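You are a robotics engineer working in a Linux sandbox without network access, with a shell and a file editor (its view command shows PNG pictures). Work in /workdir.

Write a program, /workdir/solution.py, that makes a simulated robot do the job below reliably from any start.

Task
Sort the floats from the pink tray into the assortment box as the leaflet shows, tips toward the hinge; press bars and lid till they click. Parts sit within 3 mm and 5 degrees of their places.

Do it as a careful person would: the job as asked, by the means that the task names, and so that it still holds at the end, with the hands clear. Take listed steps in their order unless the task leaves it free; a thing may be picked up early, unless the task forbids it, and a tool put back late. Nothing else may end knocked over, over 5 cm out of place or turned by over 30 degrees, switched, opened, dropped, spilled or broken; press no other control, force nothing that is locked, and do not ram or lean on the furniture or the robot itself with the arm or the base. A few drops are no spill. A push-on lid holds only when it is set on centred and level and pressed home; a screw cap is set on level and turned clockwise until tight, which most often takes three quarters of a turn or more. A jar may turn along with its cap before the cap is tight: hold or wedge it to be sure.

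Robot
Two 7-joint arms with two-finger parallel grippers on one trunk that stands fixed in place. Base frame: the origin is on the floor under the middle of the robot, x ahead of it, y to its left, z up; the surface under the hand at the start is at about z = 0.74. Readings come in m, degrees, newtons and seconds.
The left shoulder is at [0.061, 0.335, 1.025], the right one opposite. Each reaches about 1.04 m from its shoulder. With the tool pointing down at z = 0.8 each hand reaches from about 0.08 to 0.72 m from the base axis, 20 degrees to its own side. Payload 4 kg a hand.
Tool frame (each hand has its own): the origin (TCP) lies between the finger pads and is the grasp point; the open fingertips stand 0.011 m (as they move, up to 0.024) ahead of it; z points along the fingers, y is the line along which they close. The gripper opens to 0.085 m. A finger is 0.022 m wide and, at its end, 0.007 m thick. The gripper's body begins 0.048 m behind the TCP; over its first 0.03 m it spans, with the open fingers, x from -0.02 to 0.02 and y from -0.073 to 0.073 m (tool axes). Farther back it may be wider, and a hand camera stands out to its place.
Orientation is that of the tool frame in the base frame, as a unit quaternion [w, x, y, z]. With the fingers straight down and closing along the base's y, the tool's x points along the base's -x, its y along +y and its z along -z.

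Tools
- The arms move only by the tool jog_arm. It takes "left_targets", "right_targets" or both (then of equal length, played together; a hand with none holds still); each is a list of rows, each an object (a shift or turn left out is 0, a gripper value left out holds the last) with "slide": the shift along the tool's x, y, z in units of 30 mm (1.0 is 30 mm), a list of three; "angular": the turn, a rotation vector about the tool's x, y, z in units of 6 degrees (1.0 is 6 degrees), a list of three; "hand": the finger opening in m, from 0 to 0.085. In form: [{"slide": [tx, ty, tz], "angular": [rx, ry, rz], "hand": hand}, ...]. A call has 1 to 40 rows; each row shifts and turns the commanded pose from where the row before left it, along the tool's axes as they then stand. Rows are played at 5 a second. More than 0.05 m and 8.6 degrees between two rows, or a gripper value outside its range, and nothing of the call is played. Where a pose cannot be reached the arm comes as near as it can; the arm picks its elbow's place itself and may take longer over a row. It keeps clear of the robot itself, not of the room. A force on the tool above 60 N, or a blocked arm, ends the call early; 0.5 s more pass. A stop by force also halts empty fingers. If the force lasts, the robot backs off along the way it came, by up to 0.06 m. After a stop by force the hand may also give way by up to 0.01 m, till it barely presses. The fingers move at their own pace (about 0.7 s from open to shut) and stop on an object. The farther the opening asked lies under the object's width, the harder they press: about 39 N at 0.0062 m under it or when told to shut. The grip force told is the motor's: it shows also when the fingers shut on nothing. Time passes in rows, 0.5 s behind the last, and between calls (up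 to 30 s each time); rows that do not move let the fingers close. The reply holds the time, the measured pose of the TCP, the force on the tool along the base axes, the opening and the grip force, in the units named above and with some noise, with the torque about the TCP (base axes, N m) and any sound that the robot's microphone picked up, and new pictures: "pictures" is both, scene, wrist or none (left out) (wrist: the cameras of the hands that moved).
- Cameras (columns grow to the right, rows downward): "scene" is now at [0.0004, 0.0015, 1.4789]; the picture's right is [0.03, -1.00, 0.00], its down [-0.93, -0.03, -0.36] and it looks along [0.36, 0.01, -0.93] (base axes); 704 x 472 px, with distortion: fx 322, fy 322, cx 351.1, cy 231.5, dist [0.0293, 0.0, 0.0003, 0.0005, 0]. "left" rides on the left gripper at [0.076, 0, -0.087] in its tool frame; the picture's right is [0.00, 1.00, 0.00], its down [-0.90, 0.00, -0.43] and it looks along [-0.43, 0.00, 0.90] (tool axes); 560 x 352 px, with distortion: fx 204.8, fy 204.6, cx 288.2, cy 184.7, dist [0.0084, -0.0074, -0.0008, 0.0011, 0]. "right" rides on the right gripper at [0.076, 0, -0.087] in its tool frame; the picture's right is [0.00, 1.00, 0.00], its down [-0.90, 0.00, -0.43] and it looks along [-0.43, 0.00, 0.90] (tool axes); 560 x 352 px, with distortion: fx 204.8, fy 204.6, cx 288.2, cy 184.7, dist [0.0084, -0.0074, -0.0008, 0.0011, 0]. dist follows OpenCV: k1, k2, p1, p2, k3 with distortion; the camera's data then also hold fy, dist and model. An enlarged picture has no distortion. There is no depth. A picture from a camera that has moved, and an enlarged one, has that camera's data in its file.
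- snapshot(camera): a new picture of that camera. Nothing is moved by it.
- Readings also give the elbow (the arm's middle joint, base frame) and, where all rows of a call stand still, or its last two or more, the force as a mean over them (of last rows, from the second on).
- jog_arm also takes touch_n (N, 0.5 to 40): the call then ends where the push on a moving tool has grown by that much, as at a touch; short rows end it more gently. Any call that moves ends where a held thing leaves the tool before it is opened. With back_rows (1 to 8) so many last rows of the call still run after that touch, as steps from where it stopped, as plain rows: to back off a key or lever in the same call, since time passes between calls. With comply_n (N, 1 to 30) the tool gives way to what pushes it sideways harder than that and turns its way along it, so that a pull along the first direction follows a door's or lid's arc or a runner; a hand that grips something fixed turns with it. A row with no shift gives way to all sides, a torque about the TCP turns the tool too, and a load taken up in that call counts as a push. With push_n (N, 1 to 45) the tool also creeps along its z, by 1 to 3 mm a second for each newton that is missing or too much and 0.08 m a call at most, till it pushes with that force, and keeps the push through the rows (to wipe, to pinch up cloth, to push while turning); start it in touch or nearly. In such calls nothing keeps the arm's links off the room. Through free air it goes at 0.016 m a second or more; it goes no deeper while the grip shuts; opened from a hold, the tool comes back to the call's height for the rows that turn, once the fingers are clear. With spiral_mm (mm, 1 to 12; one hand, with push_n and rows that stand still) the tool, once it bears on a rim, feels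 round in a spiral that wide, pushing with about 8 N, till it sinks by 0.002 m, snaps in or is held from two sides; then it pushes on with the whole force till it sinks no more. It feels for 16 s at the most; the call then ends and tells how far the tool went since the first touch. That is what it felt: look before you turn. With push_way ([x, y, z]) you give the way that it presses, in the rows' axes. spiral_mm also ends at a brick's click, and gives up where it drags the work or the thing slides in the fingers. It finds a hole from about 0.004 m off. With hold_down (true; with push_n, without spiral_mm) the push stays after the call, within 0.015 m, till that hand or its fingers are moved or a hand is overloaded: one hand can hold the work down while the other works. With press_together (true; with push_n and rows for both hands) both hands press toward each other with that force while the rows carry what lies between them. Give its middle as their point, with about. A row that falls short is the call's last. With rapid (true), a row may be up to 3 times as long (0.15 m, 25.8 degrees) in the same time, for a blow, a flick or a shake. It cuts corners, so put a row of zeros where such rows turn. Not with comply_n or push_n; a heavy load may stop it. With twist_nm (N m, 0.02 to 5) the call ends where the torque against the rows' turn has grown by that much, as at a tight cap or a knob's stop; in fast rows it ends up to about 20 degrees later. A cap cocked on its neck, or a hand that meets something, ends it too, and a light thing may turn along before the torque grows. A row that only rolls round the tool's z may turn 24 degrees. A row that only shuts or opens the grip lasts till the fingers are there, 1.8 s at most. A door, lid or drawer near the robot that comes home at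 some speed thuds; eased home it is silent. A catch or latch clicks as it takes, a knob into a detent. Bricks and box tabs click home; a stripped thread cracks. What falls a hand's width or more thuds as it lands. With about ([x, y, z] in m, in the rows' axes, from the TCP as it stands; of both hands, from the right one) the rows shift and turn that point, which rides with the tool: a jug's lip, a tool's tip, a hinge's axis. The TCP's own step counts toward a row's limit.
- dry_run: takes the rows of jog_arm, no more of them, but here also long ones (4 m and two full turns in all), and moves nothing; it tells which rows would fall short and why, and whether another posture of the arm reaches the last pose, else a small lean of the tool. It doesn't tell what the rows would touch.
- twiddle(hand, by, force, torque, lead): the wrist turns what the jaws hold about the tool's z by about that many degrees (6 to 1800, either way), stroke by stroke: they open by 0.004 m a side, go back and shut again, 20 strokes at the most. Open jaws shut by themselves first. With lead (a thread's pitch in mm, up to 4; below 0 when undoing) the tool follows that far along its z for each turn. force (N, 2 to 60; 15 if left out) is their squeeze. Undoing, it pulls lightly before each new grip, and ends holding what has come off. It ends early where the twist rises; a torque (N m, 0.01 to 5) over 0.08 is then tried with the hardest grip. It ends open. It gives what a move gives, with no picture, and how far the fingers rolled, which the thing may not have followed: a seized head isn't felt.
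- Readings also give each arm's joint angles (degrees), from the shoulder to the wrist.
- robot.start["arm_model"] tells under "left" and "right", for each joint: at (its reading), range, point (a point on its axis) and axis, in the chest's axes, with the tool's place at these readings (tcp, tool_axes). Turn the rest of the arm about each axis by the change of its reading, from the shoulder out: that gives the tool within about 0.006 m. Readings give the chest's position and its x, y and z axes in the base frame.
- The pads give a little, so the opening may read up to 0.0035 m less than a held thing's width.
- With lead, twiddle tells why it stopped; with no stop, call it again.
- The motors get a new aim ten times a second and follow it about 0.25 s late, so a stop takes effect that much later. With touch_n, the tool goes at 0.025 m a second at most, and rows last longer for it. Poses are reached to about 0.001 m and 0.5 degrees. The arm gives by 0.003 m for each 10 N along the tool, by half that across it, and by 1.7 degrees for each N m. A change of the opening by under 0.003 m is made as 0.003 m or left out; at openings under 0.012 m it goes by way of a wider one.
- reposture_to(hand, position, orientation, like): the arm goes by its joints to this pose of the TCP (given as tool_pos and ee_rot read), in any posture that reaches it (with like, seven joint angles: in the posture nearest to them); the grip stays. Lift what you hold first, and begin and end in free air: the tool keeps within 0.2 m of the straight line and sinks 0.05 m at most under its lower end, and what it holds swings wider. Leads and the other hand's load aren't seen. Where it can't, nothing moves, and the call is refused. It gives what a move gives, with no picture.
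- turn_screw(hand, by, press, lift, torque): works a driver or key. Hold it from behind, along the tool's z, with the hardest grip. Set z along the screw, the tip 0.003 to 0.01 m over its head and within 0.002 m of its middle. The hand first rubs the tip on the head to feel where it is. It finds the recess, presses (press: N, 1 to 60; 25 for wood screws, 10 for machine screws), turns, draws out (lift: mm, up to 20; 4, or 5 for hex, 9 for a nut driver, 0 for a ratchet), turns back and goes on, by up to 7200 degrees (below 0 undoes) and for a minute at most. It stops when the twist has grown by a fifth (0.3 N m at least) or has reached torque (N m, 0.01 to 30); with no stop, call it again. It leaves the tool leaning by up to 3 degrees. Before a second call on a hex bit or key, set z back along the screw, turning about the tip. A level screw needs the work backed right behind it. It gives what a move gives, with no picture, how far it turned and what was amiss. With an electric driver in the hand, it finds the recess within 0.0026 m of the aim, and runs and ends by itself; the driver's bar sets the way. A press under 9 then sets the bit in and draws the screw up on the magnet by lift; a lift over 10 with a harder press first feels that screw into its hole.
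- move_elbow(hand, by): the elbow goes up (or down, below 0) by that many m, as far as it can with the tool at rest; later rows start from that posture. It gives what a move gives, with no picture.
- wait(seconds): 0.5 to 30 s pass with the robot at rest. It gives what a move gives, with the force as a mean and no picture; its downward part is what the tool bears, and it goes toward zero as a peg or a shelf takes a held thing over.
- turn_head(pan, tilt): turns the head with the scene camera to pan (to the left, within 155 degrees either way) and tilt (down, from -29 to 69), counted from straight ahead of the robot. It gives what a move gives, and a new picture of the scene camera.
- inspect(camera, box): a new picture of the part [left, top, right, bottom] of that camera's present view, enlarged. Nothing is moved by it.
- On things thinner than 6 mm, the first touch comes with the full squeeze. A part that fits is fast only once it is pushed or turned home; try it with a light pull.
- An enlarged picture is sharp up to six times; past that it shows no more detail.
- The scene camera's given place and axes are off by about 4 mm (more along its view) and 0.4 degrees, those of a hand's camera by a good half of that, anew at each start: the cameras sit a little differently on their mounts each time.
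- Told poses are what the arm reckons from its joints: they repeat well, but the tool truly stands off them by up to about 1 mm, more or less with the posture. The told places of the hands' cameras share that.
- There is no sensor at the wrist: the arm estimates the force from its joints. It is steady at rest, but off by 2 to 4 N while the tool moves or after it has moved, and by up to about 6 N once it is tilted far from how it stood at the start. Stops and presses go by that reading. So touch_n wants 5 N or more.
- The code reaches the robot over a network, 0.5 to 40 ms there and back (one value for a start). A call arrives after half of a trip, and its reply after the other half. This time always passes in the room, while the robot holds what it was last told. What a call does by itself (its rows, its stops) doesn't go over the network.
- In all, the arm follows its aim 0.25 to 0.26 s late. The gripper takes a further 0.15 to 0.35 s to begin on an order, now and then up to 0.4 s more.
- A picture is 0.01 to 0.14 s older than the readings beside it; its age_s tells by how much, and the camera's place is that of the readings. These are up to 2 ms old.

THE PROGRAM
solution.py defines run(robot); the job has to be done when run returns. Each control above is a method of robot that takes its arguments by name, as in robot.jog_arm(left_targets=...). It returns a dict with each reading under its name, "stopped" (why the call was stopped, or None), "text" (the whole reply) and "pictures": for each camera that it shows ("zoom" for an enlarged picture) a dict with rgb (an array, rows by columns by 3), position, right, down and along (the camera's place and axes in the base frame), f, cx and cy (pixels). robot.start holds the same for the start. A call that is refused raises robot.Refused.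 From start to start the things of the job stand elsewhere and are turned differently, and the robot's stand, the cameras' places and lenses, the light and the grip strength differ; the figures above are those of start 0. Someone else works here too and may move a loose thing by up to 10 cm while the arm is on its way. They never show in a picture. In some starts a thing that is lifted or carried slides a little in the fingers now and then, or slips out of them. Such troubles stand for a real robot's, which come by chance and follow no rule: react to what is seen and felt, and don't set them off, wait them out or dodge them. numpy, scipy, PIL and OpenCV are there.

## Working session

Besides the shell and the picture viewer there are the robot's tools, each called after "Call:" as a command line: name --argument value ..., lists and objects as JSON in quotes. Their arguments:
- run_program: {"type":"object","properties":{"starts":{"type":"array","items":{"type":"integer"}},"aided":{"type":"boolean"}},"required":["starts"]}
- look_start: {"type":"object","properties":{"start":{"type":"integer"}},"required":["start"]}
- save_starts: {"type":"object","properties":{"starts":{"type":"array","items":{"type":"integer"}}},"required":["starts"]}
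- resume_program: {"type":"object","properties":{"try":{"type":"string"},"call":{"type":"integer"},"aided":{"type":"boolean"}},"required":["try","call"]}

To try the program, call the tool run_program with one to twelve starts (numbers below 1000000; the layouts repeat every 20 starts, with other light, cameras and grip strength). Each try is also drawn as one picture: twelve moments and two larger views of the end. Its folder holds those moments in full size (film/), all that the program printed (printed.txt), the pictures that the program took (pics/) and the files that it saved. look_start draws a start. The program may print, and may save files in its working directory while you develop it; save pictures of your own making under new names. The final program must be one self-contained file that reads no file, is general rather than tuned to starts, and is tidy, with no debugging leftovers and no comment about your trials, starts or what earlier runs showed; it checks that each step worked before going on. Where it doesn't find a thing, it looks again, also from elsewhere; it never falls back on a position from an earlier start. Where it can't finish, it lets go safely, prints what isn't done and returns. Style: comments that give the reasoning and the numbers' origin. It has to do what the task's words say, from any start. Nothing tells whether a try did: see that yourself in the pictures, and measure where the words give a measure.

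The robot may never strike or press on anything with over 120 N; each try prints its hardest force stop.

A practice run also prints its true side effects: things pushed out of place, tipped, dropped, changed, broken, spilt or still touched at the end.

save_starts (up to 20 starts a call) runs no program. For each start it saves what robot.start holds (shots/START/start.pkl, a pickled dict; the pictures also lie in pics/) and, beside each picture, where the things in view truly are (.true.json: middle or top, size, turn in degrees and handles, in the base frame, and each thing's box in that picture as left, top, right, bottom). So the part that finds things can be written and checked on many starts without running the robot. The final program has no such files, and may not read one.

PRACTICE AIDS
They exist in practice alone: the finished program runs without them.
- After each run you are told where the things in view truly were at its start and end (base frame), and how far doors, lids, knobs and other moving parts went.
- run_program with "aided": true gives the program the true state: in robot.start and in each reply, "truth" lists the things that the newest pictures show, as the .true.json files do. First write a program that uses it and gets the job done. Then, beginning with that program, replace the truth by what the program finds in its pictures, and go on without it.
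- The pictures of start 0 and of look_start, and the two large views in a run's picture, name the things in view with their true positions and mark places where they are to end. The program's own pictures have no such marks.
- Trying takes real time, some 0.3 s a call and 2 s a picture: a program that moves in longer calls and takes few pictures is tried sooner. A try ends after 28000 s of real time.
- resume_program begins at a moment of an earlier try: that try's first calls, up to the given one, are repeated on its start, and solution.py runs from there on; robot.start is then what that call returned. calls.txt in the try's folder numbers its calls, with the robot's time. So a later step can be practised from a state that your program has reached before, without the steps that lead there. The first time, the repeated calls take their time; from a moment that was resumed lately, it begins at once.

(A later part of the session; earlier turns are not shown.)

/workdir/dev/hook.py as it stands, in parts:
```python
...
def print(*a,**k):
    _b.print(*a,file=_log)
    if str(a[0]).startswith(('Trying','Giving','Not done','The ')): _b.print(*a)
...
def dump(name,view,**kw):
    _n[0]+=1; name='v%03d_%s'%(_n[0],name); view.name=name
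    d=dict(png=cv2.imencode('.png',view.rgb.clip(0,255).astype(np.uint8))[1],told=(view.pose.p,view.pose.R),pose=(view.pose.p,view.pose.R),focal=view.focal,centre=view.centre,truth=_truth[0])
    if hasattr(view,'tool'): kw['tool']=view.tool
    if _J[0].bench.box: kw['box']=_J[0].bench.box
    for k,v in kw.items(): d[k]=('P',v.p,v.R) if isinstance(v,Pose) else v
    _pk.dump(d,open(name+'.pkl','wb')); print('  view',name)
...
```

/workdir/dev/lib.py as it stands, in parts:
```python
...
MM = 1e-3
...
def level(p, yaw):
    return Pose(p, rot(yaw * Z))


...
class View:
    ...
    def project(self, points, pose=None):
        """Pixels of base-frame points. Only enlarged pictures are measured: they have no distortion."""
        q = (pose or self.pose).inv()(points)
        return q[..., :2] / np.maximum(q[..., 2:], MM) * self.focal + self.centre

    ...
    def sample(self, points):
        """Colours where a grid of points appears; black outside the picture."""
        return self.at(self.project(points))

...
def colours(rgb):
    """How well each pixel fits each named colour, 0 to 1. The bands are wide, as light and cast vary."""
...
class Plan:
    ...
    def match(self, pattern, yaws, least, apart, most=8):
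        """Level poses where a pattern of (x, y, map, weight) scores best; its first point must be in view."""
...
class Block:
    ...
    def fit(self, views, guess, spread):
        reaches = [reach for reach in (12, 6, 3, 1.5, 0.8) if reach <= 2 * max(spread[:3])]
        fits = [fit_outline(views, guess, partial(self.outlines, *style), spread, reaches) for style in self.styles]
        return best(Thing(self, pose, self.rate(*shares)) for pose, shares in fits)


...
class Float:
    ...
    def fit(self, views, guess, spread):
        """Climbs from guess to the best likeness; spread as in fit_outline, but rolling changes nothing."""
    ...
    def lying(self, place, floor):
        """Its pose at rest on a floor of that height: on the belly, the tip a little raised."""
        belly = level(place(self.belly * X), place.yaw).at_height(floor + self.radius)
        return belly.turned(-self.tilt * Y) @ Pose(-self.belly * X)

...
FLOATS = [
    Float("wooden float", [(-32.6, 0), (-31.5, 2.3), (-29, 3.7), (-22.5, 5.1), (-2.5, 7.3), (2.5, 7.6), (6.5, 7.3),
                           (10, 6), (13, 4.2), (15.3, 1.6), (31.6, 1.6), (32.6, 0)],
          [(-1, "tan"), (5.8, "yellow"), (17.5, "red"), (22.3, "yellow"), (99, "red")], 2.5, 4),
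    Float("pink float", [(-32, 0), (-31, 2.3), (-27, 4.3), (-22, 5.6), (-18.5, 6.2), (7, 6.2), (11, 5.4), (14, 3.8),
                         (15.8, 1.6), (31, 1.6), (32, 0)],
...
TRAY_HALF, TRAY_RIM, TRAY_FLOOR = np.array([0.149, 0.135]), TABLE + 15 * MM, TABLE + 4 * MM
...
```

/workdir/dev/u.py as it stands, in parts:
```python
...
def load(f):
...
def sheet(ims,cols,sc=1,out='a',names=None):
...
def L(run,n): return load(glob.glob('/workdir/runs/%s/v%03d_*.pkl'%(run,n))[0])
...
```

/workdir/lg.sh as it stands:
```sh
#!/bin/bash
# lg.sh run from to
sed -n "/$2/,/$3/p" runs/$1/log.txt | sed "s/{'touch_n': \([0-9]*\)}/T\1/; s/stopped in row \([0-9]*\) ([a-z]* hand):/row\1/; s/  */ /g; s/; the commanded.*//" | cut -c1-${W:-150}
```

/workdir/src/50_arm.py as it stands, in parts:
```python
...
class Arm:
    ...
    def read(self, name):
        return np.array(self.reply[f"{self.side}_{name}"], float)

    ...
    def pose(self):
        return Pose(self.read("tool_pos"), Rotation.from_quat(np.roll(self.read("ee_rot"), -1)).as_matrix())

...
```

```bash
cd /workdir; python3 sm.py 026 | cut -c1-900; grep -n -B32 -m1 "floats have shifted" runs/026_start1/log.txt | grep -v "jog#\|seen" | cut -c1-140
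```

```text
026_start0 0:t14P! 0 1 2D 3 4 5 6 7 8 9 10 11 12 11 13 12 11 12 14P! 14 3 14 9[box2mm,0.8] 14[box3mm,-0.3] 15P! 15 6 15P! 15 6 15 16P! 16 3 16[box2mm,-0.1] 17 clo retD
026_start1 0 1 2D 3 4 5 6 7 8 9 10 11 12 13 14 15P! 15 6 15P! 15 6 15P! 15 6 15[box3mm,0.0] 16P! 16 3 16P! 16 3 16P! 16 3 16 17 clo retD
026_start11 0 1DROP! 1s! 1s! 1s! 1s! 1Hs! 1H!{slid -7.7 p-0.3} 1PH!{slid -5.1 p-0.1}
026_start13 0:t8 1 2D 3 4 5 6 7 8 9 10 11 12 13 13 12 14P! 14 3 14P! 14 3 14P! 14 3 14PDROP! 14 3
026_start15 0 1 2D 2 3 4 5 6 7 8 9 9 10 10 11 12 13 14 15P! 15 6 15P! 15 6 15P! 15 6 15P! 15 6
026_start16 0 1:t4 2D 3 4 5 6 7 8 9 10 11 12 13 14 15P 15P! 15 6 15P! 15 6 15 16 17P 17 clo retD
026_start19 0:t3 1 2D 2 3 4 5 6 7 8 9{slid 3.2 p0.1} 10s! 10s! 10s! 10s! 10s! 10s! 10s! 10s!
026_start2 0 1 2D 3 4 5 6 7 8 9 10 11 12 13 14[box2mm,0.4] 15DROP! 15P! 15 6 15P! 15 6 15 16DROP! 16Ps! 16 3 16P! 16 3 16P! 16 3 16 17[box3mm,-0.1]PH! 17 6 17 clo retD
026_start23 0 1 2D 3 4 5 6 7 8 9 10 11 12 13 14P! 14 3 14 15! 15 16 17 clo retD
026_start4 0:t12P! 0 1:t3 2 3 4 5 6[box2mm,-0.2] 7 8{slid 1.6 p-0.1} 9{slid 2.9 p-0.1} 10 10[box2mm,0.6] 11 12 13 13 14 15 16[box3mm,0.1] 17 clo ret
026_start6 0:t5 1:t5 2D 3 4 5 6 7 8 9 10 11 12 13 14[box4mm,0.5]P! 14 3 6 11 14 15P! 15 6 15! 15:t9P! 15 6 15 16Ps! 16 3 16P! 16 3 10 10[box2mm,0.5] 16 13 11 12 16 17Ps! 17 6 17Ps! 17 6 17Ps! 17 6 17Ps! 17 6
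026_start7 0 1 2 3 4 5 6 7 8 9 10 11 12 13 14P! 14 3 14P! 14 3 14P! 14 3 14[box3mm,0.4] 15 12 12 16P! 16 3 16P! 16 3 16 17! 17s! 17s! 17s! 17s! 17s! 17s! 17s!
744- - check_box 15 keeper bar #465 real 826
748-  view v086_view_box
749-  fit_box box (488.5 41.3 742.8|0.0 0.0 -82.4) 2.67 err [ -0.5   0.3 -14.2] -0
750-   chk pink float (-0.0 -0.2 0.0|0.0 0.0 -1.1) 0.95 true (-0.1 -0.5 0.0|0.0 0.0 -0.6)
751-   chk pink float (-0.5 -0.2 0.0|0.0 0.0 -0.4) 0.30 true (-1.2 -0.1 0.0|0.0 0.0 0.4)
752-   chk pink float (0.4 -0.3 0.0|0.0 0.0 -0.3) 0.95 true (-0.4 0.0 0.0|0.0 0.0 0.4)
753-   chk orange float (0.6 0.6 -0.0|0.0 0.0 0.6) 0.90 true (0.2 0.2 0.4|0.0 7.0 0.4)
754-   chk orange float (0.2 0.8 0.0|-0.0 0.0 1.0) 0.85 true (0.0 0.4 0.4|0.1 7.0 2.4)
755-   chk orange float (0.4 1.7 0.0|0.0 0.0 -1.3) 0.88 true (0.0 1.7 0.4|-0.0 7.0 -0.6)
771- - put_back  #469 real 838
776:Trying again: floats have shifted in the box.
```

```bash
cd /workdir && cat dev/sh.py dev/u.py; for r in 1 0 6 15; do echo R$r; grep -A1 "view v.*_insert" runs/026_start$r/log.txt | grep -v "^--" | paste - - | awk '{printf "%s:%s ", $2, $10}' | sed 's/_insert//g'; echo; done
```

```text
from u import *
# sh.py run cols scale names...
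fs=[f for n in sys.argv[4:] for f in files(sys.argv[1]+'/'+n+'.pkl')]
sheet([load(f).rgb for f in fs],int(sys.argv[2]),float(sys.argv[3]),'a',['%d %s'%(num(f),f.split('/')[-1][:-4]) for f in fs])
import sys;sys.tracebacklimit=-3 if 0 else 3
import sys,pickle,glob,re,time
sys.path.insert(0,'/workdir/dev')
from lib import *
np.set_printoptions(suppress=True,precision=2,linewidth=170)
def load(f):
    d=pickle.load(open(f,'rb')); v=View.__new__(View)
    if 'png' in d: d['rgb']=cv2.imdecode(d.pop('png'),1)
    v.rgb=d.pop('rgb').astype(np.float32); v.told=Pose(*d.pop('told')); v.pose=Pose(*d.pop('pose')); v.size=np.array(v.rgb.shape[1::-1])
    for k,x in d.items(): setattr(v,k,Pose(*x[1:]) if isinstance(x,tuple) and len(x)==3 and isinstance(x[0],str) and x[0]=='P' else x)
    if '/007_' in f:
        v.centre=v.centre-0.5
        if hasattr(v,'tool'):
            v.mount=Pose(np.array([75.75,0,-87])*MM,rot([-19.99,-19.99,88.36])); v.tool=Pose(v.tool.p,v.told.R@v.mount.R.T); v.told=v.pose=v.tool@v.mount
    if re.search(r'/0(09|10|11|12)_',f) and hasattr(v,'tool') and v.pose.p[2]<1.3: v.pose=v.pose@Pose(np.array([0,.38,-1.93])*MM)
    return v
def num(f): return int(re.search(r'start(\d+)',f).group(1))
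def files(p): return sorted(glob.glob('/workdir/runs/'+p),key=lambda f:(num(f),f))
def sheet(ims,cols,sc=1,out='a',names=None):
    ims=[np.clip(i,0,255).astype(np.uint8) for i in ims]; ims=[np.dstack([i]*3) if i.ndim==2 else i for i in ims]
    h=max(i.shape[0] for i in ims);w=max(i.shape[1] for i in ims);o=[]
    for n,i in enumerate(ims):
        c=np.zeros((h,w,3),np.uint8);c[:i.shape[0],:i.shape[1]]=i
        c=cv2.resize(c,None,fx=sc,fy=sc,interpolation=cv2.INTER_CUBIC if sc>1 else cv2.INTER_AREA)
        if names: cv2.putText(c,str(names[n]),(3,13),0,0.5,(0,255,255),1)
        o.append(c)
    while len(o)%cols:o.append(o[0]*0)
    cv2.imwrite('/workdir/pics/%s.png'%out,np.vstack([np.hstack(o[r:r+cols]) for r in range(0,len(o),cols)])[...,::-1])
def draw(im,v,pts,col=(0,255,0),closed=True,dots=False):
    q=np.round(np.clip(v.project(pts),-5000,5000)*16).astype(np.int32)
    if dots:
        for a in q: cv2.circle(im,tuple(int(k) for k in a),12,col,-1,cv2.LINE_AA,4)
    else: cv2.polylines(im,[q],closed,col,1,cv2.LINE_AA,4)
def big(v,s):
    import copy; w=copy.copy(v); w.focal=v.focal*s; w.centre=(v.centre+.5)*s-.5
    return cv2.resize(v.rgb.astype(np.uint8),None,fx=s,fy=s,interpolation=cv2.INTER_CUBIC),w
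def L(run,n): return load(glob.glob('/workdir/runs/%s/v%03d_*.pkl'%(run,n))[0])
def P(p): return '(%s|%s)'%(' '.join('%.1f'%v for v in p.p/MM),' '.join('%.1f'%v for v in rotvec(p.R)))
def show(v,things,s=1.5):
    im,w=big(v,s)
    for (part,pose,*_),col in zip(things,[(0,255,0),(255,255,0),(0,255,255)]*20):
        if isinstance(part,Block):
            draw(im,w,pose(part.silhouette(pose.inv()(v.pose.p)).points),col,dots=True)
        else:
            p,n,sg=part.skin(pose.inv()(v.pose.p)); draw(im,w,pose(p[sg==-1]),col,dots=True)
    return im
R1
v010:2.18 v014:4.00 v020:3.11 v025:3.00 v030:3.00 v035:2.99 v040:2.94 v045:2.94 v050:1.10 v055:1.39 v060:1.00 v065:1.11 v070:1.67 v075:1.00 v080:1.40 v085:0.71 v095:0.71 v105:0.78 v115:0.96 v120:0.74 v130:0.74 v140:0.46 v150:0.81 v155:1.40 
R0
v010:2.12 v018:2.32 v022:4.00 v028:3.04 v033:3.00 v038:3.00 v043:3.04 v048:2.94 v053:3.00 v058:0.89 v063:1.04 v068:1.00 v073:1.04 v078:1.67 v089:1.08 v112:0.78 v131:0.92 v136:0.71 v146:0.78 v156:1.26 v161:0.78 v171:1.06 v176:1.33 
R6
v010:2.25 v014:4.00 v020:3.18 v025:3.00 v030:3.00 v035:3.04 v040:2.94 v045:2.94 v050:1.22 v055:1.32 v062:1.00 v067:1.11 v072:1.67 v077:1.00 v082:1.00 v101:1.12 v106:0.71 v120:0.64 v130:1.12 v138:0.71 v148:0.71 v190:0.85 v198:0.74 v211:0.60 v224:0.74 v237:0.78 
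R15
v010:2.25 v014:4.00 v020:3.11 v031:3.00 v036:2.99 v041:3.04 v046:2.81 v051:3.00 v056:1.08 v061:1.18 v072:1.00 v083:1.04 v088:1.60 v093:0.78 v099:1.25 v104:0.71 v114:0.64 v124:0.78 v135:0.39 
```

```bash
cd /workdir && cd dev && python3 sh.py 026_start1 3 0.8 'v050*' 'v065*' 'v080*' 'v085*' 'v120*' 'v086*'
```

```text
(no output)
```

View /workdir/pics/a.png

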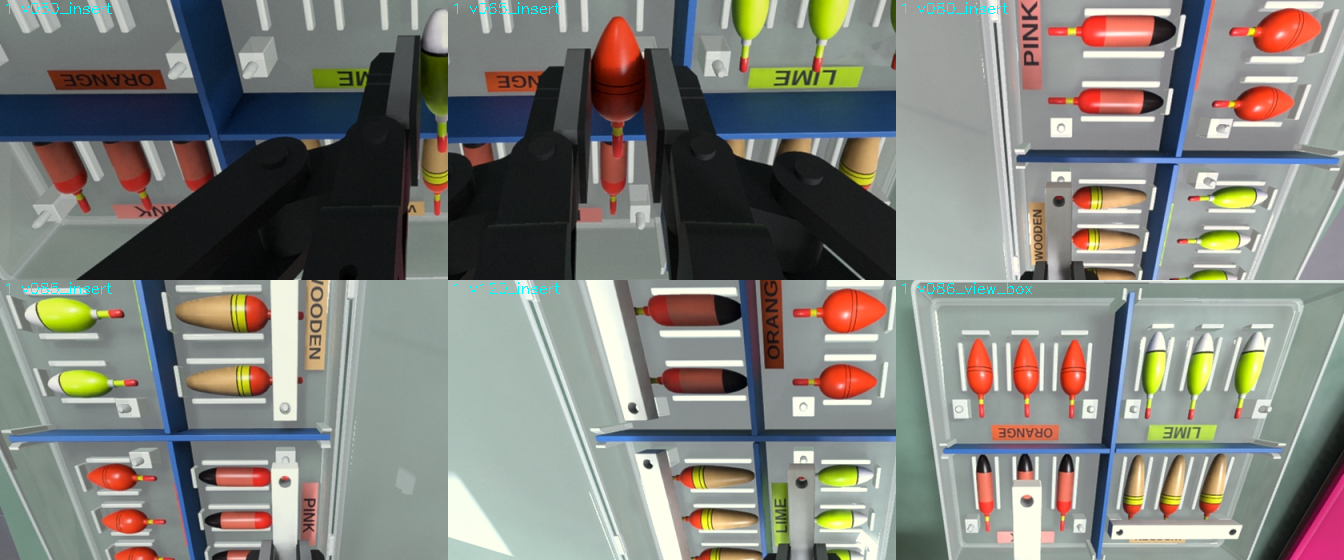

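```bash
cd /workdir && python3 - <<'E'
import re,glob,numpy as np
np.set_printoptions(suppress=True,precision=2,linewidth=170)
R=[]
for r in glob.glob('runs/026*'):
    t=open(r+'/log.txt').read(); last=None
    for m in re.finditer(r'view v\d+_(\w+)\n  fit_box box \((\S+) (\S+) \S+\|\S+ \S+ (\S+)\) (\S+) err \[ *(\S+) +(\S+)',t):
        b=np.array(m.groups()[1:],float)
        if m.group(1)=='insert' and last is not None: R.append(np.r_[b[3],np.hypot(*(b-last)[:2]),abs(b-last)[2],np.hypot(*b[4:])])
        if m.group(1)=='view_box': last=b
R=np.array(R)
for lo,hi in ((0,.3),(.3,.6),(.6,.8),(.8,1.2),(1.2,2),(2,5)):
    s=R[(R[:,0]>=lo)&(R[:,0]<hi)]
    if len(s): print(lo,hi,len(s),np.median(s,0),np.percentile(s,90,0),s.max(0))
E
./lg.sh 026_start11 '== install 1' 'no loose' | grep -v "seen" | cut -c1-150 | head -90
```

```text
0 0.3 1 [0.   2.28 0.2  0.22] [0.   2.28 0.2  0.22] [0.   2.28 0.2  0.22]
0.3 0.6 5 [0.5  0.54 0.   1.62] [0.54 0.77 0.1  1.76] [0.57 0.91 0.1  1.79]
0.6 0.8 36 [0.71 0.52 0.1  1.15] [0.78 0.92 0.2  1.68] [0.78 1.26 0.3  2.06]
0.8 1.2 67 [1.04 0.61 0.1  0.95] [1.12 1.03 0.3  1.79] [1.19 4.57 0.5  2.18]
1.2 2 26 [1.43 0.69 0.1  1.14] [1.67 1.45 0.55 1.92] [1.92 2.26 0.9  3.55]
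2 5 90 [3.   0.5  0.1  0.99] [3.89 1.03 0.21 1.8 ] [4.   2.2  0.6  2.44]
== install 1 short divider #57 real 122
 jog#58 r 26 t121 [ 371.7 -136.4 891.1] y90 w0.0 g31 F [-0.6 0.9 0.6] j [ 3 24 -37 37] 
 view v015_peer
 grasp ('(-16.0 0.0 25.5|180.0 0.0 0.0)', 15, True, 0.0)
 elbow [10.2, 22.6, -28.1, 113.9, 14.2, 46.7, 43.3] [0.3716, -0.1362, 0.8911] 122.5
 jog#61 r 15 t126 [ 387.4 -135.9 821.5] y180 w14.9 g0 F [-1.2 -0.4 0.1] j [ -1 38 -45 110] 
 view v016_pick
 fit pick short divider (372.1 -135.0 762.1|0.4 -0.1 179.9) 0.95 d (0.0 -0.4 -0.1|-0.0 -0.4 -0.1) err [ 0.1 -0. 1.1] -0
 fit pick short divider (372.0 -135.0 762.1|0.4 -0.1 179.9) 0.98 d (0.0 -0.0 0.0|-0.0 -0.0 0.0) err [0. 0. 1.1] -0
 jog#63 r 12 T6 t129 [ 387.2 -135.8 787.2] y180 w14.9 g0 F [0.4 0.2 2.3] j [ 1 41 -41 106] 
 jog#64 r 1 t130 [ 387.2 -135.8 787.2] y180 w2.7 g36 F [0.7 0.1 2. ] j [ 1 41 -41 106] 
 jog#65 r 1 t131 [ 387.2 -135.8 787.2] y180 w2.7 g36 F [0.7 0. 1.9] j [ 1 41 -41 106] 
 jog#66 r 5 t133 [ 387.4 -135.3 822.3] y180 w2.7 g35 F [-0.5 0.7 0. ] j [ -1 38 -46 110] 
 - insert 1 short divider #66 real 138
 elbow [13.8, 31.6, -22.6, 116.0, 19.2, 36.3, 130.7] [0.3872, -0.1359, 0.8222] 134.2
 jog#68 r 1 t135 [ 387.2 -135.9 846.6] y180 w2.7 g36 F [-0.9 1.8 -0.4] j [ 12 28 -24 132] 
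 jog#69 r 8 t136 [361.4 -15.5 846.6] y-177 w0.0 g33 F [-0.5 1.7 0.3] j [ 29 34 -25 118] row4 the held thing left the tool
Trying again: the short divider is not between the fingers.
== install 1 short divider #69 real 142
 - check_box 1 short divider #69 real 142
 jog#70 r 6 t138 [370.5 136.3 873. ] y-174 w0.0 g33 F [-1.1 0.4 0.6] j [ 42 45 -25 114] 
 view v017_view_box
 fit_box box (325.9 74.1 742.8|0.0 0.0 -84.6) 4.00 err [ 0.9 0.1 -14.2] 0
 jog#72 r 5 t141 [380.7 20.6 873.2] y-174 w0.0 g33 F [ 0.5 2.3 -0.5] j [ 30 36 -26 121] 
 view v018_view_box
 fit_box box (326.1 73.3 742.8|0.0 0.0 -84.7) 4.00 err [ 1.1 -0.7 -14.2] 0
 jog#74 r 18 t146 [ 400.8 -550.5 1059.6] y120 w0.0 g33 F [-1. 0.5 1. ] j [-34 13 -1 153] 
 view v019_scene
 view v020_scene
 view v021_scene
 jog#79 r 16 t154 [361.8 -59.6 878. ] y92 w0.0 g32 F [-0.1 1.3 -0.5] j [ 30 26 -16 40] 
 view v022_peer
 grasp ('(74.0 0.0 22.8|180.0 0.0 0.0)', 39, True, np.float64(24.9))
 jog#81 r 40 t163 [291.3 -83.7 813.8] y-179 w38.9 g0 F [ 1.3 0.8 -0.3] j [ 57 28 35 -136] 
 jog#82 r 1 t164 [291.3 -81.1 803.9] y-179 w38.9 g0 F [-0.6 0.3 0. ] j [ 56 30 34 -133] 
 view v023_pick
 fit pick short divider* (362.2 -60.3 746.1|-0.2 30.2 -176.0) 0.68 d (1.2 1.3 -1.4|-0.0 1.2 1.0) err [ 0.2 0.7 -0.9] 0
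 fit pick short divider* (362.0 -60.4 746.1|-0.2 30.2 -176.1) 0.77 d (0.2 0.0 0.0|-0.0 -0.0 -0.0) err [ 0. 0.6 -0.9] 0
 jog#84 r 14 T6 t166 [289.8 -72.9 791.7] y-179 w39.2 g0 F [-1. 0.6 1.5] j [ 66 32 36 -150] row7 touch 
 jog#85 r 1 t167 [289.7 -74.4 792.9] y-179 w38.9 g0 F [-1. 0.4 2. ] j [ 67 32 37 -153] 
 jog#86 r 1 t168 [289.7 -74.4 792.9] y-179 w30.0 g0 F [-0.9 0.5 1.9] j [ 67 32 37 -153] 
 jog#87 r 19 T6 t169 [289.9 -73.5 792.6] y-179 w30.0 g0 F [-1.1 -0.1 0.2] j [ 69 33 38 -157] row4 touch 
 jog#88 r 1 t170 [289.9 -73.8 792.2] y-179 w30.0 g0 F [-1.6 -0.2 0.6] j [ 69 33 38 -157] 
 jog#89 r 1 t171 [289.9 -73.8 792.2] y-179 w0.0 g33 F [-1.6 -0.1 0.6] j [ 69 33 38 -157] 
 jog#90 r 1 t172 [289.9 -73.8 792.2] y-179 w0.0 g33 F [-1.5 -0.1 0.6] j [ 69 33 38 -157] 
 jog#91 r 1 t173 [289.9 -73.8 792.2] y-179 w4.1 g0 F [-1.6 -0.1 0.6] j [ 69 33 38 -157] 
 jog#92 r 5 t175 [289.9 -79.6 827.2] y-179 w4.1 g0 F [-1.2 0.1 0.4] j [ 74 27 45 -166] 
Trying again: the short divider is not between the fingers.
== install 1 short divider #92 real 184
 - check_box 1 short divider #92 real 184
 elbow [70.2, 26.5, 39.7, 131.0, -49.8, 33.4, -169.7] [0.2901, -0.0798, 0.8269] 175.7
 jog#94 r 40 t184 [354.6 92.9 862.3] y112 w4.1 g0 F [-0.1 0.8 -0.2] j [ 40 40 -26 39] 
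 jog#95 r 12 t187 [369.9 136.1 870.9] y-175 w4.1 g0 F [0.9 1.1 0.9] j [ 34 50 -43 104] 
 jog#96 r 2 t188 [369.9 136.2 871.1] y-175 w4.1 g0 F [1. 1.1 0.9] j [ 34 50 -43 104] 
 jog#97 r 2 t189 [370.8 136.2 873. ] y-175 w4.1 g0 F [0.3 1.2 0.2] j [ 34 50 -44 104] 
 view v024_view_box
 fit_box box (326.1 75.3 742.8|0.0 0.0 -85.0) 4.00 err [ 0.1 0.3 -14.2] 0
 elbow [50.9, 43.3, -9.8, 75.8, 7.8, 61.7, 123.4] [0.371, 0.136, 0.8729] 192.4
 jog#100 r 5 t194 [381.3 21.1 873.5] y-175 w4.1 g0 F [-0.5 0.8 0.8] j [ 40 33 -10 131] 
 view v025_view_box
 fit_box box (326.3 74.9 742.8|0.0 0.0 -85.0) 4.00 err [ 0.3 -0.1 -14.2] 0
 jog#102 r 18 t199 [ 400.6 -549.1 1063.9] y120 w4.1 g0 F [-1.7 1.2 0.6] j [-15 13 22 158] 
 jog#103 r 2 t200 [ 400.6 -548.9 1063.9] y120 w4.1 g0 F [-1.6 1.1 0.7] j [-15 13 22 158] 
 jog#104 r 2 t201 [ 399.7 -550.1 1060.1] y120 w4.1 g0 F [-0.9 0.9 1.5] j [-16 13 22 158] 
 view v026_scene
 view v027_scene
 view v028_scene
 jog#109 r 16 t209 [360.7 -59.4 872. ] y92 w4.1 g0 F [-0.2 1.3 0.1] j [43 25 1 50] 
 jog#110 r 2 t210 [360.8 -59.6 872.2] y92 w4.1 g0 F [-0.2 1.2 0.1] j [42 25 1 50] 
 jog#111 r 2 t211 [361.3 -58.6 875.5] y92 w4.1 g0 F [-0.8 0.3 0.7] j [43 25 1 50] 
 view v029_peer
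 grasp ('(38.0 0.0 22.8|180.0 0.0 0.0)', 39, True, np.float64(13.6))
 jog#113 r 14 t215 [324.8 -60.7 799.5] y-178 w38.9 g0 F [-1.7 -0.1 0.5] j [ 30 34 -20 115] 
 view v030_pick
 fit pick short divider* (362.0 -59.5 741.5|0.4 -0.1 -178.3) 0.73 d (0.7 0.2 -0.8|0.1 0.5 0.2) err [-0. -0.5 0.5] -0
 fit pick short divider* (362.0 -59.4 741.5|0.4 -0.1 -178.3) 0.97 d (0.0 -0.1 0.0|-0.0 -0.0 -0.0) err [-0. -0.4 0.5] -0
 jog#115 r 13 T6 t216 [325.2 -61. 796.3] y-178 w38.9 g0 F [-1.3 1.3 4. ] j [ 30 34 -20 115] row4 touch 
 jog#116 r 1 t217 [325.1 -60.7 797.8] y-178 w38.9 g0 F [-0.5 1.9 1.6] j [ 30 34 -20 115] 
 jog#117 r 1 t218 [325.1 -60.6 798. ] y-178 w30.0 g0 F [-0.4 1.7 1.2] j [ 30 34 -20 115] 
 jog#118 r 23 T6 t219 [325.2 -60.6 797.5] y-178 w30.0 g0 F [-1.1 1.2 3.3] j [ 30 34 -20 115] row4 touch 
 jog#119 r 1 t220 [325.3 -60.4 797.5] y-178 w30.0 g0 F [-0.7 1.6 2.4] j [ 30 34 -20 115] 
 jog#120 r 1 t221 [325.3 -60.6 797.7] y-178 w0.0 g33 F [-1.9 1.1 2.7] j [ 30 34 -20 115] 
 jog#121 r 1 t222 [325.4 -60.7 797.7] y-178 w0.0 g32 F [-1.9 1.1 2.7] j [ 30 34 -20 115] 
 jog#122 r 1 t223 [325.4 -60.6 797.7] y-178 w4.1 g0 F [-1.8 1.1 2.6] j [ 30 34 -20 115] 
 jog#123 r 5 t225 [325.4 -60.9 833.2] y-178 w4.1 g0 F [-1.7 0.1 0.6] j [ 27 30 -23 117] 
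Trying again: the short divider is not between the fingers.
== install 1 short divider #123 real 229
 - check_box 1 short divider #123 real 229
 jog#124 r 8 t227 [371.2 136.9 871.3] y-175 w4.1 g0 F [0.5 1.4 2.9] j [ 43 45 -24 115] 
 jog#125 r 2 t228 [371.2 136.9 871.5] y-175 w4.1 g0 F [0.6 1.4 2.9] j [ 43 45 -24 115] 
```

View /workdir/runs/026_start11/film.png

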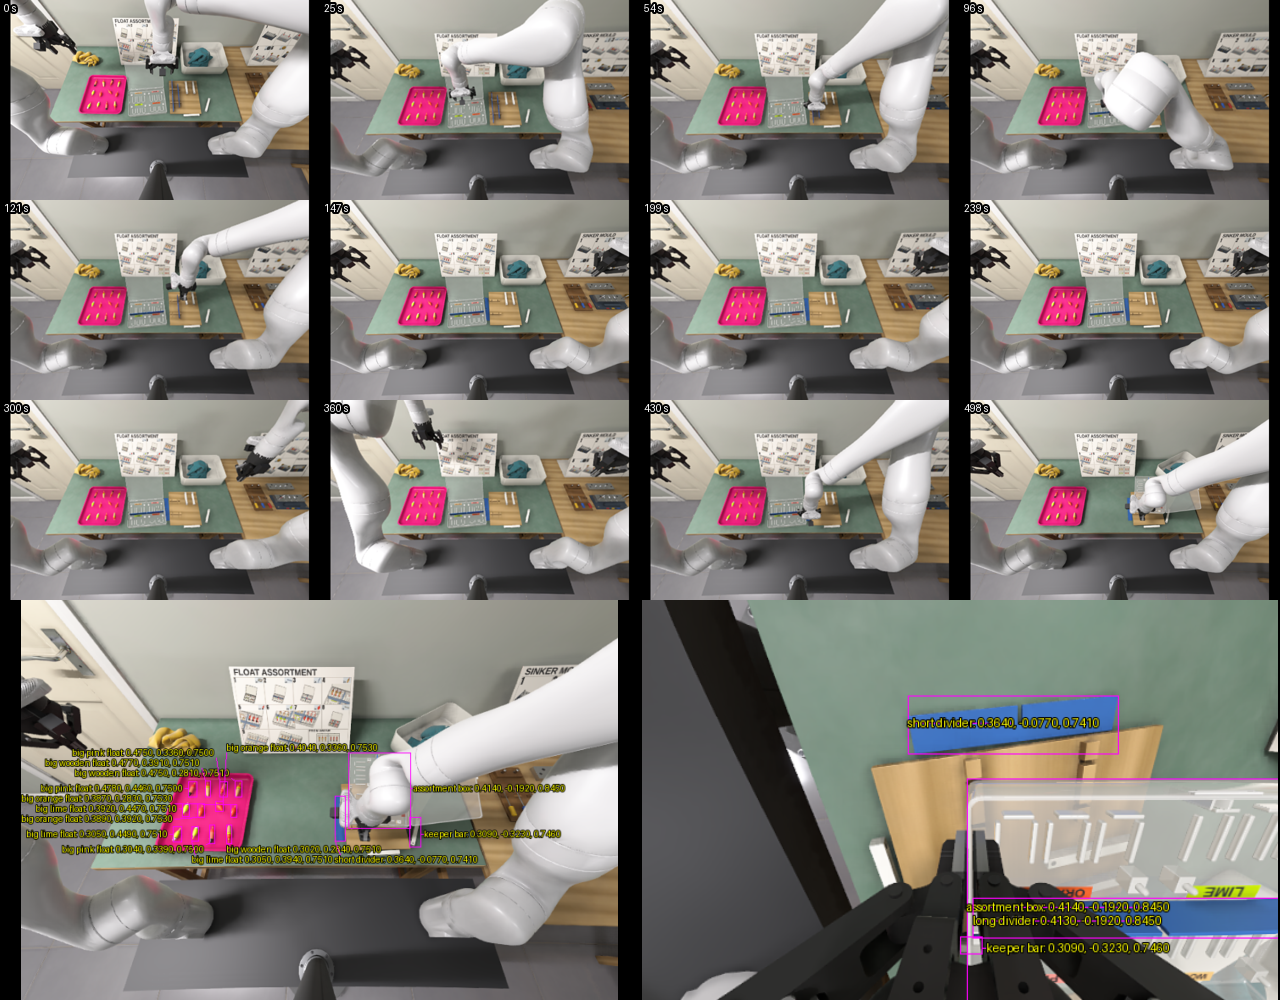

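```bash
cd /workdir && ./lg.sh 026_start19 '== install 10' 'no loose' | grep -v "jog#" | cut -c1-120 | head -50; echo; grep "chk orange" runs/026_start16/log.txt | tail -9 | cut -c20-; python3 - <<'E'
import pickle
for t in pickle.load(open('/workdir/runs/026_start16/end.pkl','rb')):
    if 'orange' in t['name'] or 'box' in t['name']: print({k:v for k,v in t.items() if k in('name','centre','yaw','tilt')})
E
```

```text
== install 10 lime float #331 real 605
 - clear_tray #331 real 605
 elbow [37.9, 28.7, -0.9, 103.6, 0.6, 47.9, 33.8] [0.3983, 0.0588, 0.8731] 556.7
 view v070_peer
 tray (487.8 438.3 755.0|0.0 0.0 0.0)
 seen + orange float (487.1 403.2 751.8|0.7 -7.0 12.6) 0.77 err [ 0.1 0.2 -1.2] -0
 seen + orange float (483.7 349.1 751.8|-1.3 -6.9 -14.1) 0.77 err [-0.3 0.1 -1.2] -0
 seen + orange float (492.8 469.3 751.8|-7.7 -3.8 -124.8) 0.69 err [-0.2 0.3 -1.2] 0
 seen - lime float (401.4 465.5 750.1|6.2 0.1 177.6) 0.55 err [-0.6 0.5 -0.9] -0
 elbow [9.8, 21.5, 34.2, 89.8, -12.6, 72.5, -63.5] [0.4878, 0.4364, 1.0094] 566.6
 view v071_scene
 view v072_scene
 view v073_scene
 seen - pink float (486.8 71.2 749.2|0.0 0.0 106.5) 0.92 err [2.8 0.2 0.2] -1
 seen - pink float (517.8 81.6 749.2|0.0 0.0 107.2) 0.91 err [ 3.8 -0.4 0.2] -1
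 seen - pink float (548.9 91.0 749.2|0.0 0.0 106.6) 0.89 err [4.9 0. 0.2] -0
 seen - lime float (428.7 -31.8 750.1|3.8 -2.7 107.3) 0.84 err [ 1.7 -0.8 0.1] -1
 seen - lime float (397.5 -43.0 750.1|3.8 -2.7 107.3) 0.82 err [ 0.5 -1. 0.1] 0
 seen - wooden float (435.1 55.8 750.4|3.8 -2.7 107.0) 0.82 err [ 2.1 -1.2 0.4] 0
 seen - wooden float (404.2 46.3 750.4|3.8 -2.7 108.1) 0.81 err [ 2.2 -0.7 0.4] 0
 seen - wooden float (373.5 36.6 750.4|3.7 -2.8 109.9) 0.81 err [ 1.5 -0.4 0.4] -0
 seen - pink float (401.2 306.5 749.2|0.0 0.0 173.0) 0.49 err [-82.8 235.5 0.2] 66
 seen - pink float (231.3 303.2 749.2|0.0 0.0 -2.4) 0.48 err [-252.7 232.2 0.2] 71
 seen - orange float (499.8 118.5 751.7|1.5 -6.8 11.3) 0.43 err [ 15.8 -230.5 -1.3] 25
 seen - lime float (374.6 36.1 750.2|0.9 -4.0 35.3) 0.43 err [-22.4 78.1 0.2] -72
 seen + orange float (499.1 476.3 751.6|-7.7 -3.7 -123.6) 0.73 err [ 6.1 7.3 -1.4] 1
 seen + orange float (489.8 354.7 751.5|-0.5 -7.0 -16.5) 0.66 err [ 5.8 5.7 -1.5] -3
 seen + orange float (493.2 410.0 751.5|0.8 -7.0 10.4) 0.64 err [ 6.2 7. -1.5] -3
 seen - pink float (255.6 336.4 749.2|0.0 0.0 -4.5) 0.58 err [-228.4 265.4 0.2] 69
 seen - pink float (262.2 387.0 749.2|0.0 0.0 54.1) 0.57 err [-221.8 316. 0.2] -53
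 seen - pink float (241.5 371.7 749.2|0.0 0.0 66.0) 0.57 err [-242.5 300.7 0.2] -41
 seen - pink float (266.5 412.6 749.2|-0.0 -0.0 -128.4) 0.51 err [-217.5 341.6 0.2] -55
 seen - lime float (736.9 485.2 750.1|0.4 -4.0 13.1) 0.45 err [334.9 20.2 -0.9] 15
 seen - lime float (428.6 -31.8 750.3|3.8 -2.7 107.2) 0.83 err [ 1.6 -0.8 0.3] -1
 seen - lime float (397.5 -42.8 750.1|3.8 -2.7 107.2) 0.82 err [ 0.5 -0.8 0.1] 0
 seen - pink float (252.7 -273.6 749.2|0.0 0.0 175.7) 0.50 err [-231.3 -344.6 0.2] 69
 seen - lime float (783.7 -88.4 750.0|3.0 -3.2 81.9) 0.43 err [356.7 -57.4 0. ] -26
 view v074_peer
 seen - pink float (544.3 90.7 749.2|0.0 0.0 106.6) 0.93 err [ 0.3 -0.3 0.2] -0
 seen - pink float (513.9 81.6 749.2|0.0 0.0 107.5) 0.93 err [-0.1 -0.4 0.2] -0
 seen - pink float (483.5 71.3 749.2|0.0 0.0 107.1) 0.90 err [-0.5 0.3 0.2] 0
 seen - wooden float (432.2 56.7 750.5|3.8 -2.7 106.6) 0.80 err [-0.8 -0.3 0.5] -0
 seen - lime float (426.4 -30.7 750.2|3.8 -2.7 106.3) 0.78 err [-0.6 0.3 0.2] -2
 seen - wooden float (402.1 47.4 750.5|3.8 -2.7 107.7) 0.77 err [0.1 0.4 0.5] -0
 seen - lime float (396.4 -41.3 750.3|3.8 -2.7 107.6) 0.77 err [-0.6 0.7 0.3] 1
 seen - wooden float (372.4 37.0 750.4|3.7 -2.8 109.7) 0.75 err [0.4 0. 0.4] -0
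 seen - orange float (524.8 35.6 752.0|-9.5 -2.0 -155.2) 0.51 err [ 40.8 -313.4 -1. ] 39
 seen - lime float (376.9 39.9 750.1|1.3 -3.9 35.1) 0.49 err [-20.1 81.9 0.1] -72
 seen - lime float (407.1 49.8 750.2|1.3 -3.8 33.9) 0.46 err [-19.9 80.8 0.2] -74
 seen - lime float (426.2 55.5 750.1|-6.3 0.0 -179.2) 0.46 err [-0.8 86.5 0.1] 73

 (0.4 -1.3 -0.0|-0.0 -0.0 -2.7) 0.90 true (1.1 -1.1 0.3|-0.2 7.0 -3.4)
 (-0.3 0.9 0.0|0.0 0.0 1.3) 0.87 true (0.3 1.3 0.4|0.0 7.0 0.6)
 (-0.1 0.0 0.0|-0.0 -0.0 1.9) 0.90 true (0.1 -0.4 0.4|0.2 7.0 2.6)
 (0.7 -1.4 0.0|-0.0 0.0 -2.8) 0.89 true (1.1 -2.2 0.3|-0.2 7.0 -3.2)
 (-0.1 0.9 0.0|0.0 0.0 1.5) 0.87 true (0.4 0.1 0.3|0.0 7.0 0.8)
 (0.2 0.0 0.0|0.0 0.0 1.9) 0.89 true (0.4 -0.6 0.4|0.2 7.0 2.8)
 (0.5 -1.2 0.0|-0.0 -0.0 -3.2) 0.71 true (1.2 -1.1 0.3|-0.2 7.0 -3.3)
 (-0.5 1.2 0.0|0.0 -0.0 0.6) 0.70 true (0.4 1.2 0.3|0.0 7.0 0.7)
 (-0.2 0.1 -0.0|0.0 -0.0 3.2) 0.71 true (1.2 -0.7 0.3|0.2 7.0 3.7)
{'name': 'assortment box', 'centre': [0.435, 0.028, 0.757], 'yaw': -83.0, 'tilt': 0}
{'name': 'big orange float', 'centre': [0.397, -0.005, 0.752], 'yaw': 4.0, 'tilt': 135}
{'name': 'big orange float', 'centre': [0.404, -0.066, 0.752], 'yaw': 12.0, 'tilt': 45}
{'name': 'big orange float', 'centre': [0.4, -0.034, 0.752], 'yaw': 9.0, 'tilt': 45}
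```

```bash
cd /workdir/dev && cat > t1.py <<'E'
from u import *
v=L('026_start19',70); print(v.rgb.shape, np.median(v.rgb,(0,1)))
f=FLOATS[2]; t=f.fit([v],f.lying(level((.4014,.4655,0),177.6),TRAY_FLOOR),(2,1.5,0,0,0,4)); print(t.score)
q=v.project(t.pose.p).astype(int); c=v.rgb[q[1]-30:q[1]+30,q[0]-50:q[0]+50]
m=colours(c)
sheet([cv2.resize(v.rgb,(500,300))]+[cv2.resize(x,(500,300),interpolation=cv2.INTER_NEAREST) for x in [c]+[np.dstack([m[k]*255]*3) for k in ('white','yellow','red')]],3)
for s in (-22,-18,-5,11,16,22): print(s, v.sample(t.pose([[(s*MM,0,0)]]))[0,0])
E
python3 t1.py; cd ..; grep -h "seen + lime" runs/026*/log.txt | awk '{print $11}' | sort -n | head -20 | tr '\n' ' '; for k in wooden pink orange; do echo; grep -h "seen . $k" runs/026*/log.txt | grep -E "err \[ ?-?[01]\.[0-9]? +-?[01]\." | awk '{print $11}' | sort -n | head -12 | tr '\n' ' '; done
```

```text
(350, 560, 3) [178. 130. 165.]
0.5434061037545513
-22 [247.28 255.   252.75]
-18 [246.54 254.83 253.13]
-5 [245.99 255.   239.25]
11 [249.   251.31 230.04]
16 [249.   237.63 186.47]
22 [249.   182.04 188.88]
err err err err err err err err err err err err err err err err err err err err 
err err err err err err err err err err err err 
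err err err err err err err err err err err err 
err err err err err err err err err err err err 
```

View /workdir/pics/a.png

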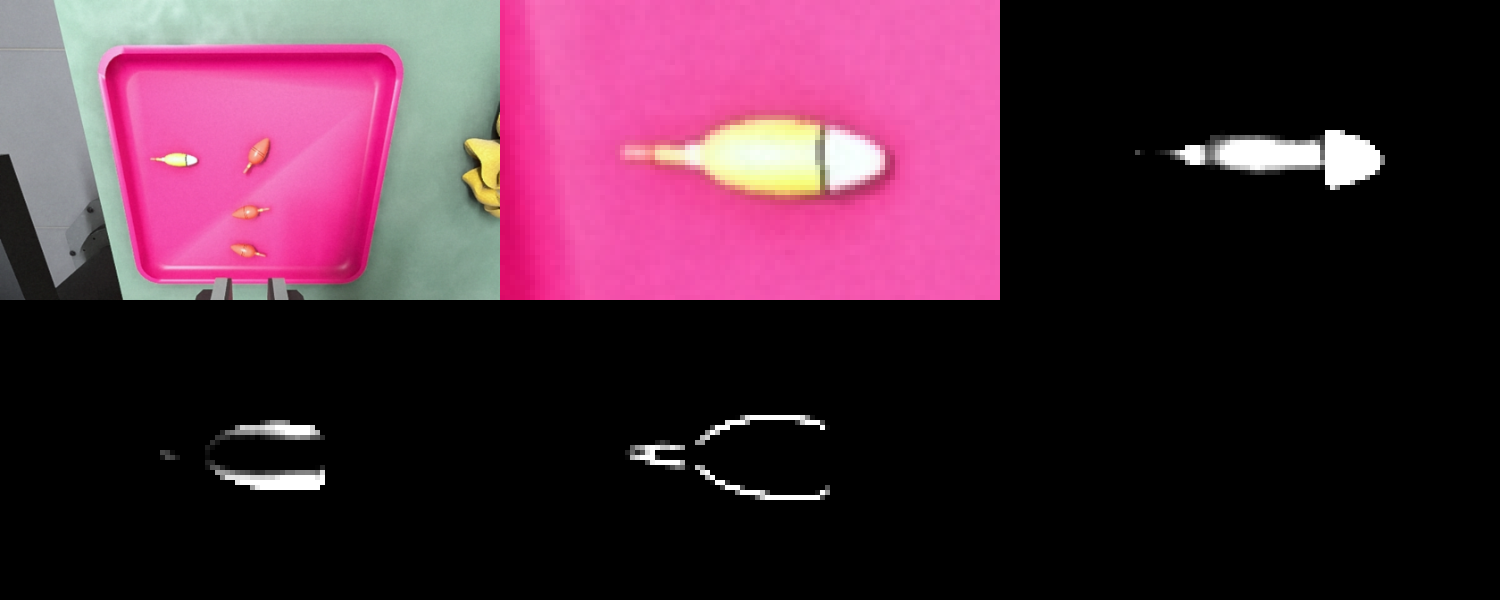

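```bash
cd /workdir/dev && cat > low.py <<'E'
import re,glob,numpy as np,pickle
from collections import defaultdict
D=defaultdict(list); A=[]
for r in glob.glob('/workdir/runs/02[3-9]*'):
    view=None
    for l in open(r+'/log.txt'):
        if l.startswith('  view'): view=l.split()[1]
        m=re.match(r' +(?:seen .|fit pick) (\w+) float \((.*?)\|(.*?)\) (\S+) err \[(.*?)\] (\S+)',l)
        if m:
            e=np.array(m.group(5).split(),float); true=np.hypot(*e[:2])<(9 if 'scene' in view else 2.5) and abs(float(m.group(6)))<6
            A.append((r.split('/')[-1],view,m.group(1),np.array(m.group(2).split(),float),np.array(m.group(3).split(),float),float(m.group(4)),true))
pickle.dump(A,open('seen.pkl','wb'))
for k in ('wooden','pink','lime','orange'):
    s=sorted((a[5],a[0],a[1]) for a in A if a[2]==k and a[6] and 'pick' in a[1]); print(k,len(s),s[:8])
    s=sorted((a[5],a[0],a[1]) for a in A if a[2]==k and not a[6]); print('  false',len(s),s[-6:])
E
python3 low.py
```

```text
wooden 0 []
  false 29 [(0.79, '026_start4', 'v024_peer'), (0.8, '026_start4', 'v024_peer'), (0.86, '023_start5', 'v090_view_box'), (0.87, '023_start16', 'v027_peer'), (0.88, '023_start5', 'v026_peer'), (0.88, '023_start5', 'v071_view_box')]
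pink 0 []
  false 490 [(0.9, '023_start5', 'v096_view_box'), (0.92, '023_start5', 'v081_view_box'), (0.92, '023_start5', 'v082_view_box'), (0.92, '023_start5', 'v093_view_box'), (0.92, '023_start5', 'v096_view_box'), (0.95, '026_start13', 'v087_view_box')]
lime 0 []
  false 833 [(0.86, '026_start0', 'v152_view_box'), (0.86, '026_start15', 'v065_view_box'), (0.87, '026_start0', 'v119_view_box'), (0.87, '026_start0', 'v142_view_box'), (0.88, '026_start0', 'v091_view_box'), (0.88, '026_start0', 'v117_view_box')]
orange 0 []
  false 590 [(0.84, '026_start7', 'v083_view_box'), (0.84, '026_start7', 'v085_view_box'), (0.84, '026_start7', 'v093_view_box'), (0.84, '026_start7', 'v103_view_box'), (0.84, '026_start7', 'v105_view_box'), (0.84, '026_start7', 'v118_view_box')]
```

```bash
cd /workdir/dev && sed -i 's/(\\S+) err \\\[/(\\S+) (?:d \\(.*?\\) )?err \\[/; s/(9 if .scene. in view else 2.5) and abs(float(m.group(6)))<6/(12 if "scene" in view else 6) and abs(float(m.group(6)))<12/' low.py && python3 low.py; grep -A14 "v024_peer" ../runs/026_start4/log.txt | cut -c1-120 | head -8;  grep -A24 "v087_view_box" ../runs/026_start13/log.txt | grep seen | cut -c1-120 | head -8
```

```text
wooden 172 [(0.54, '023_start6', 'v087_pick'), (0.54, '023_start6', 'v090_pick'), (0.55, '023_start6', 'v096_pick'), (0.56, '023_start6', 'v093_pick'), (0.59, '023_start4', 'v114_pick'), (0.61, '023_start4', 'v111_pick'), (0.61, '023_start6', 'v096_pick'), (0.61, '023_start6', 'v099_pick')]
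  false 0 []
pink 138 [(0.78, '023_start17', 'v038_pick'), (0.8, '023_start16', 'v044_pick'), (0.82, '026_start15', 'v050_pick'), (0.83, '026_start0', 'v047_pick'), (0.84, '026_start16', 'v046_pick'), (0.85, '023_start4', 'v042_pick'), (0.85, '023_start5', 'v042_pick'), (0.85, '026_start19', 'v056_pick')]
  false 457 [(0.64, '026_start6', 'v123_view_box'), (0.65, '023_start6', 'v084_view_box'), (0.65, '023_start6', 'v085_view_box'), (0.65, '026_start6', 'v090_view_box'), (0.65, '026_start6', 'v239_view_box'), (0.66, '026_start6', 'v214_view_box')]
lime 158 [(0.65, '026_start15', 'v067_pick'), (0.71, '026_start15', 'v067_pick'), (0.75, '026_start2', 'v057_pick'), (0.76, '026_start6', 'v163_pick'), (0.77, '023_start4', 'v052_pick'), (0.77, '023_start4', 'v057_pick'), (0.77, '026_start4', 'v068_pick'), (0.78, '023_start1', 'v054_pick')]
  false 804 [(0.58, '026_start11', 'v064_view_box'), (0.58, '026_start7', 'v082_view_box'), (0.58, '026_start7', 'v133_view_box'), (0.58, '026_start7', 'v146_view_box'), (0.58, '026_start7', 'v148_view_box'), (0.6, '023_start17', 'v128_peer')]
orange 268 [(0.67, '024_start17', 'v024_pick'), (0.69, '024_start17', 'v024_pick'), (0.82, '026_start7', 'v120_pick'), (0.84, '026_start7', 'v120_pick'), (0.88, '023_start17', 'v082_pick'), (0.88, '023_start4', 'v072_pick'), (0.88, '026_start0', 'v107_pick'), (0.89, '023_start16', 'v085_pick')]
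  false 547 [(0.55, '026_start0', 'v116_view_box'), (0.56, '023_start17', 'v128_peer'), (0.58, '023_start17', 'v127_scene'), (0.6, '023_start16', 'v015_peer'), (0.61, '023_start17', 'v016_peer'), (0.62, '023_start16', 'v016_peer')]
  view v024_peer
  tray (538.0 314.0 755.0|0.0 0.0 0.0)
   seen + lime float (451.4 396.8 750.1|-0.7 -4.0 -16.1) 0.89 err [ 1.4 -1.2 -0.9] -0
   seen + lime float (538.4 396.7 750.1|6.2 0.1 177.6) 0.87 err [ 0.4 -0.3 -0.9] 1
   seen + lime float (452.1 341.4 750.1|6.2 0.1 178.1) 0.82 err [ 0.1 -0.6 -0.9] 0
   seen + wooden float (625.3 341.2 750.4|0.4 -4.0 12.5) 0.80 err [ 2.3 -1.8 -0.6] -1
   seen + wooden float (625.2 230.7 750.4|-0.2 -4.0 -7.0) 0.79 err [ 2.2 -1.3 -0.6] 0
   seen + pink float (625.7 396.1 749.2|0.0 0.0 -7.3) 0.78 err [ 2.7 -0.9 -0.8] -0
   seen - orange float (513.6 5.6 751.8|5.0 -5.9 87.8) 0.97 err [-0.4  1.6 -0.2] -0
   seen + orange float (544.5 4.3 751.9|5.4 -5.7 93.5) 0.96 err [-1.5  1.3 -0.1] -0
   seen - pink float (515.8 85.9 749.2|0.0 0.0 88.2) 0.95 err [-1.2  0.9  0.2] 0
   seen - pink float (579.3 83.9 749.2|0.0 0.0 87.8) 0.95 err [-1.7  1.9  0.2] -0
   seen - pink float (547.6 84.8 749.2|0.0 0.0 88.3) 0.94 err [-1.4  1.8  0.2] -1
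   seen - orange float (576.3 4.4 751.7|5.0 -5.9 87.6) 0.93 err [-0.7  1.4 -0.3] -0
   seen - wooden float (461.3 89.0 750.4|3.2 -3.1 88.6) 0.91 err [-0.7  1.   0.4] -0
   seen - lime float (397.2 8.5 750.2|3.2 -3.1 88.6) 0.91 err [0.2 1.5 0.2] -0
```

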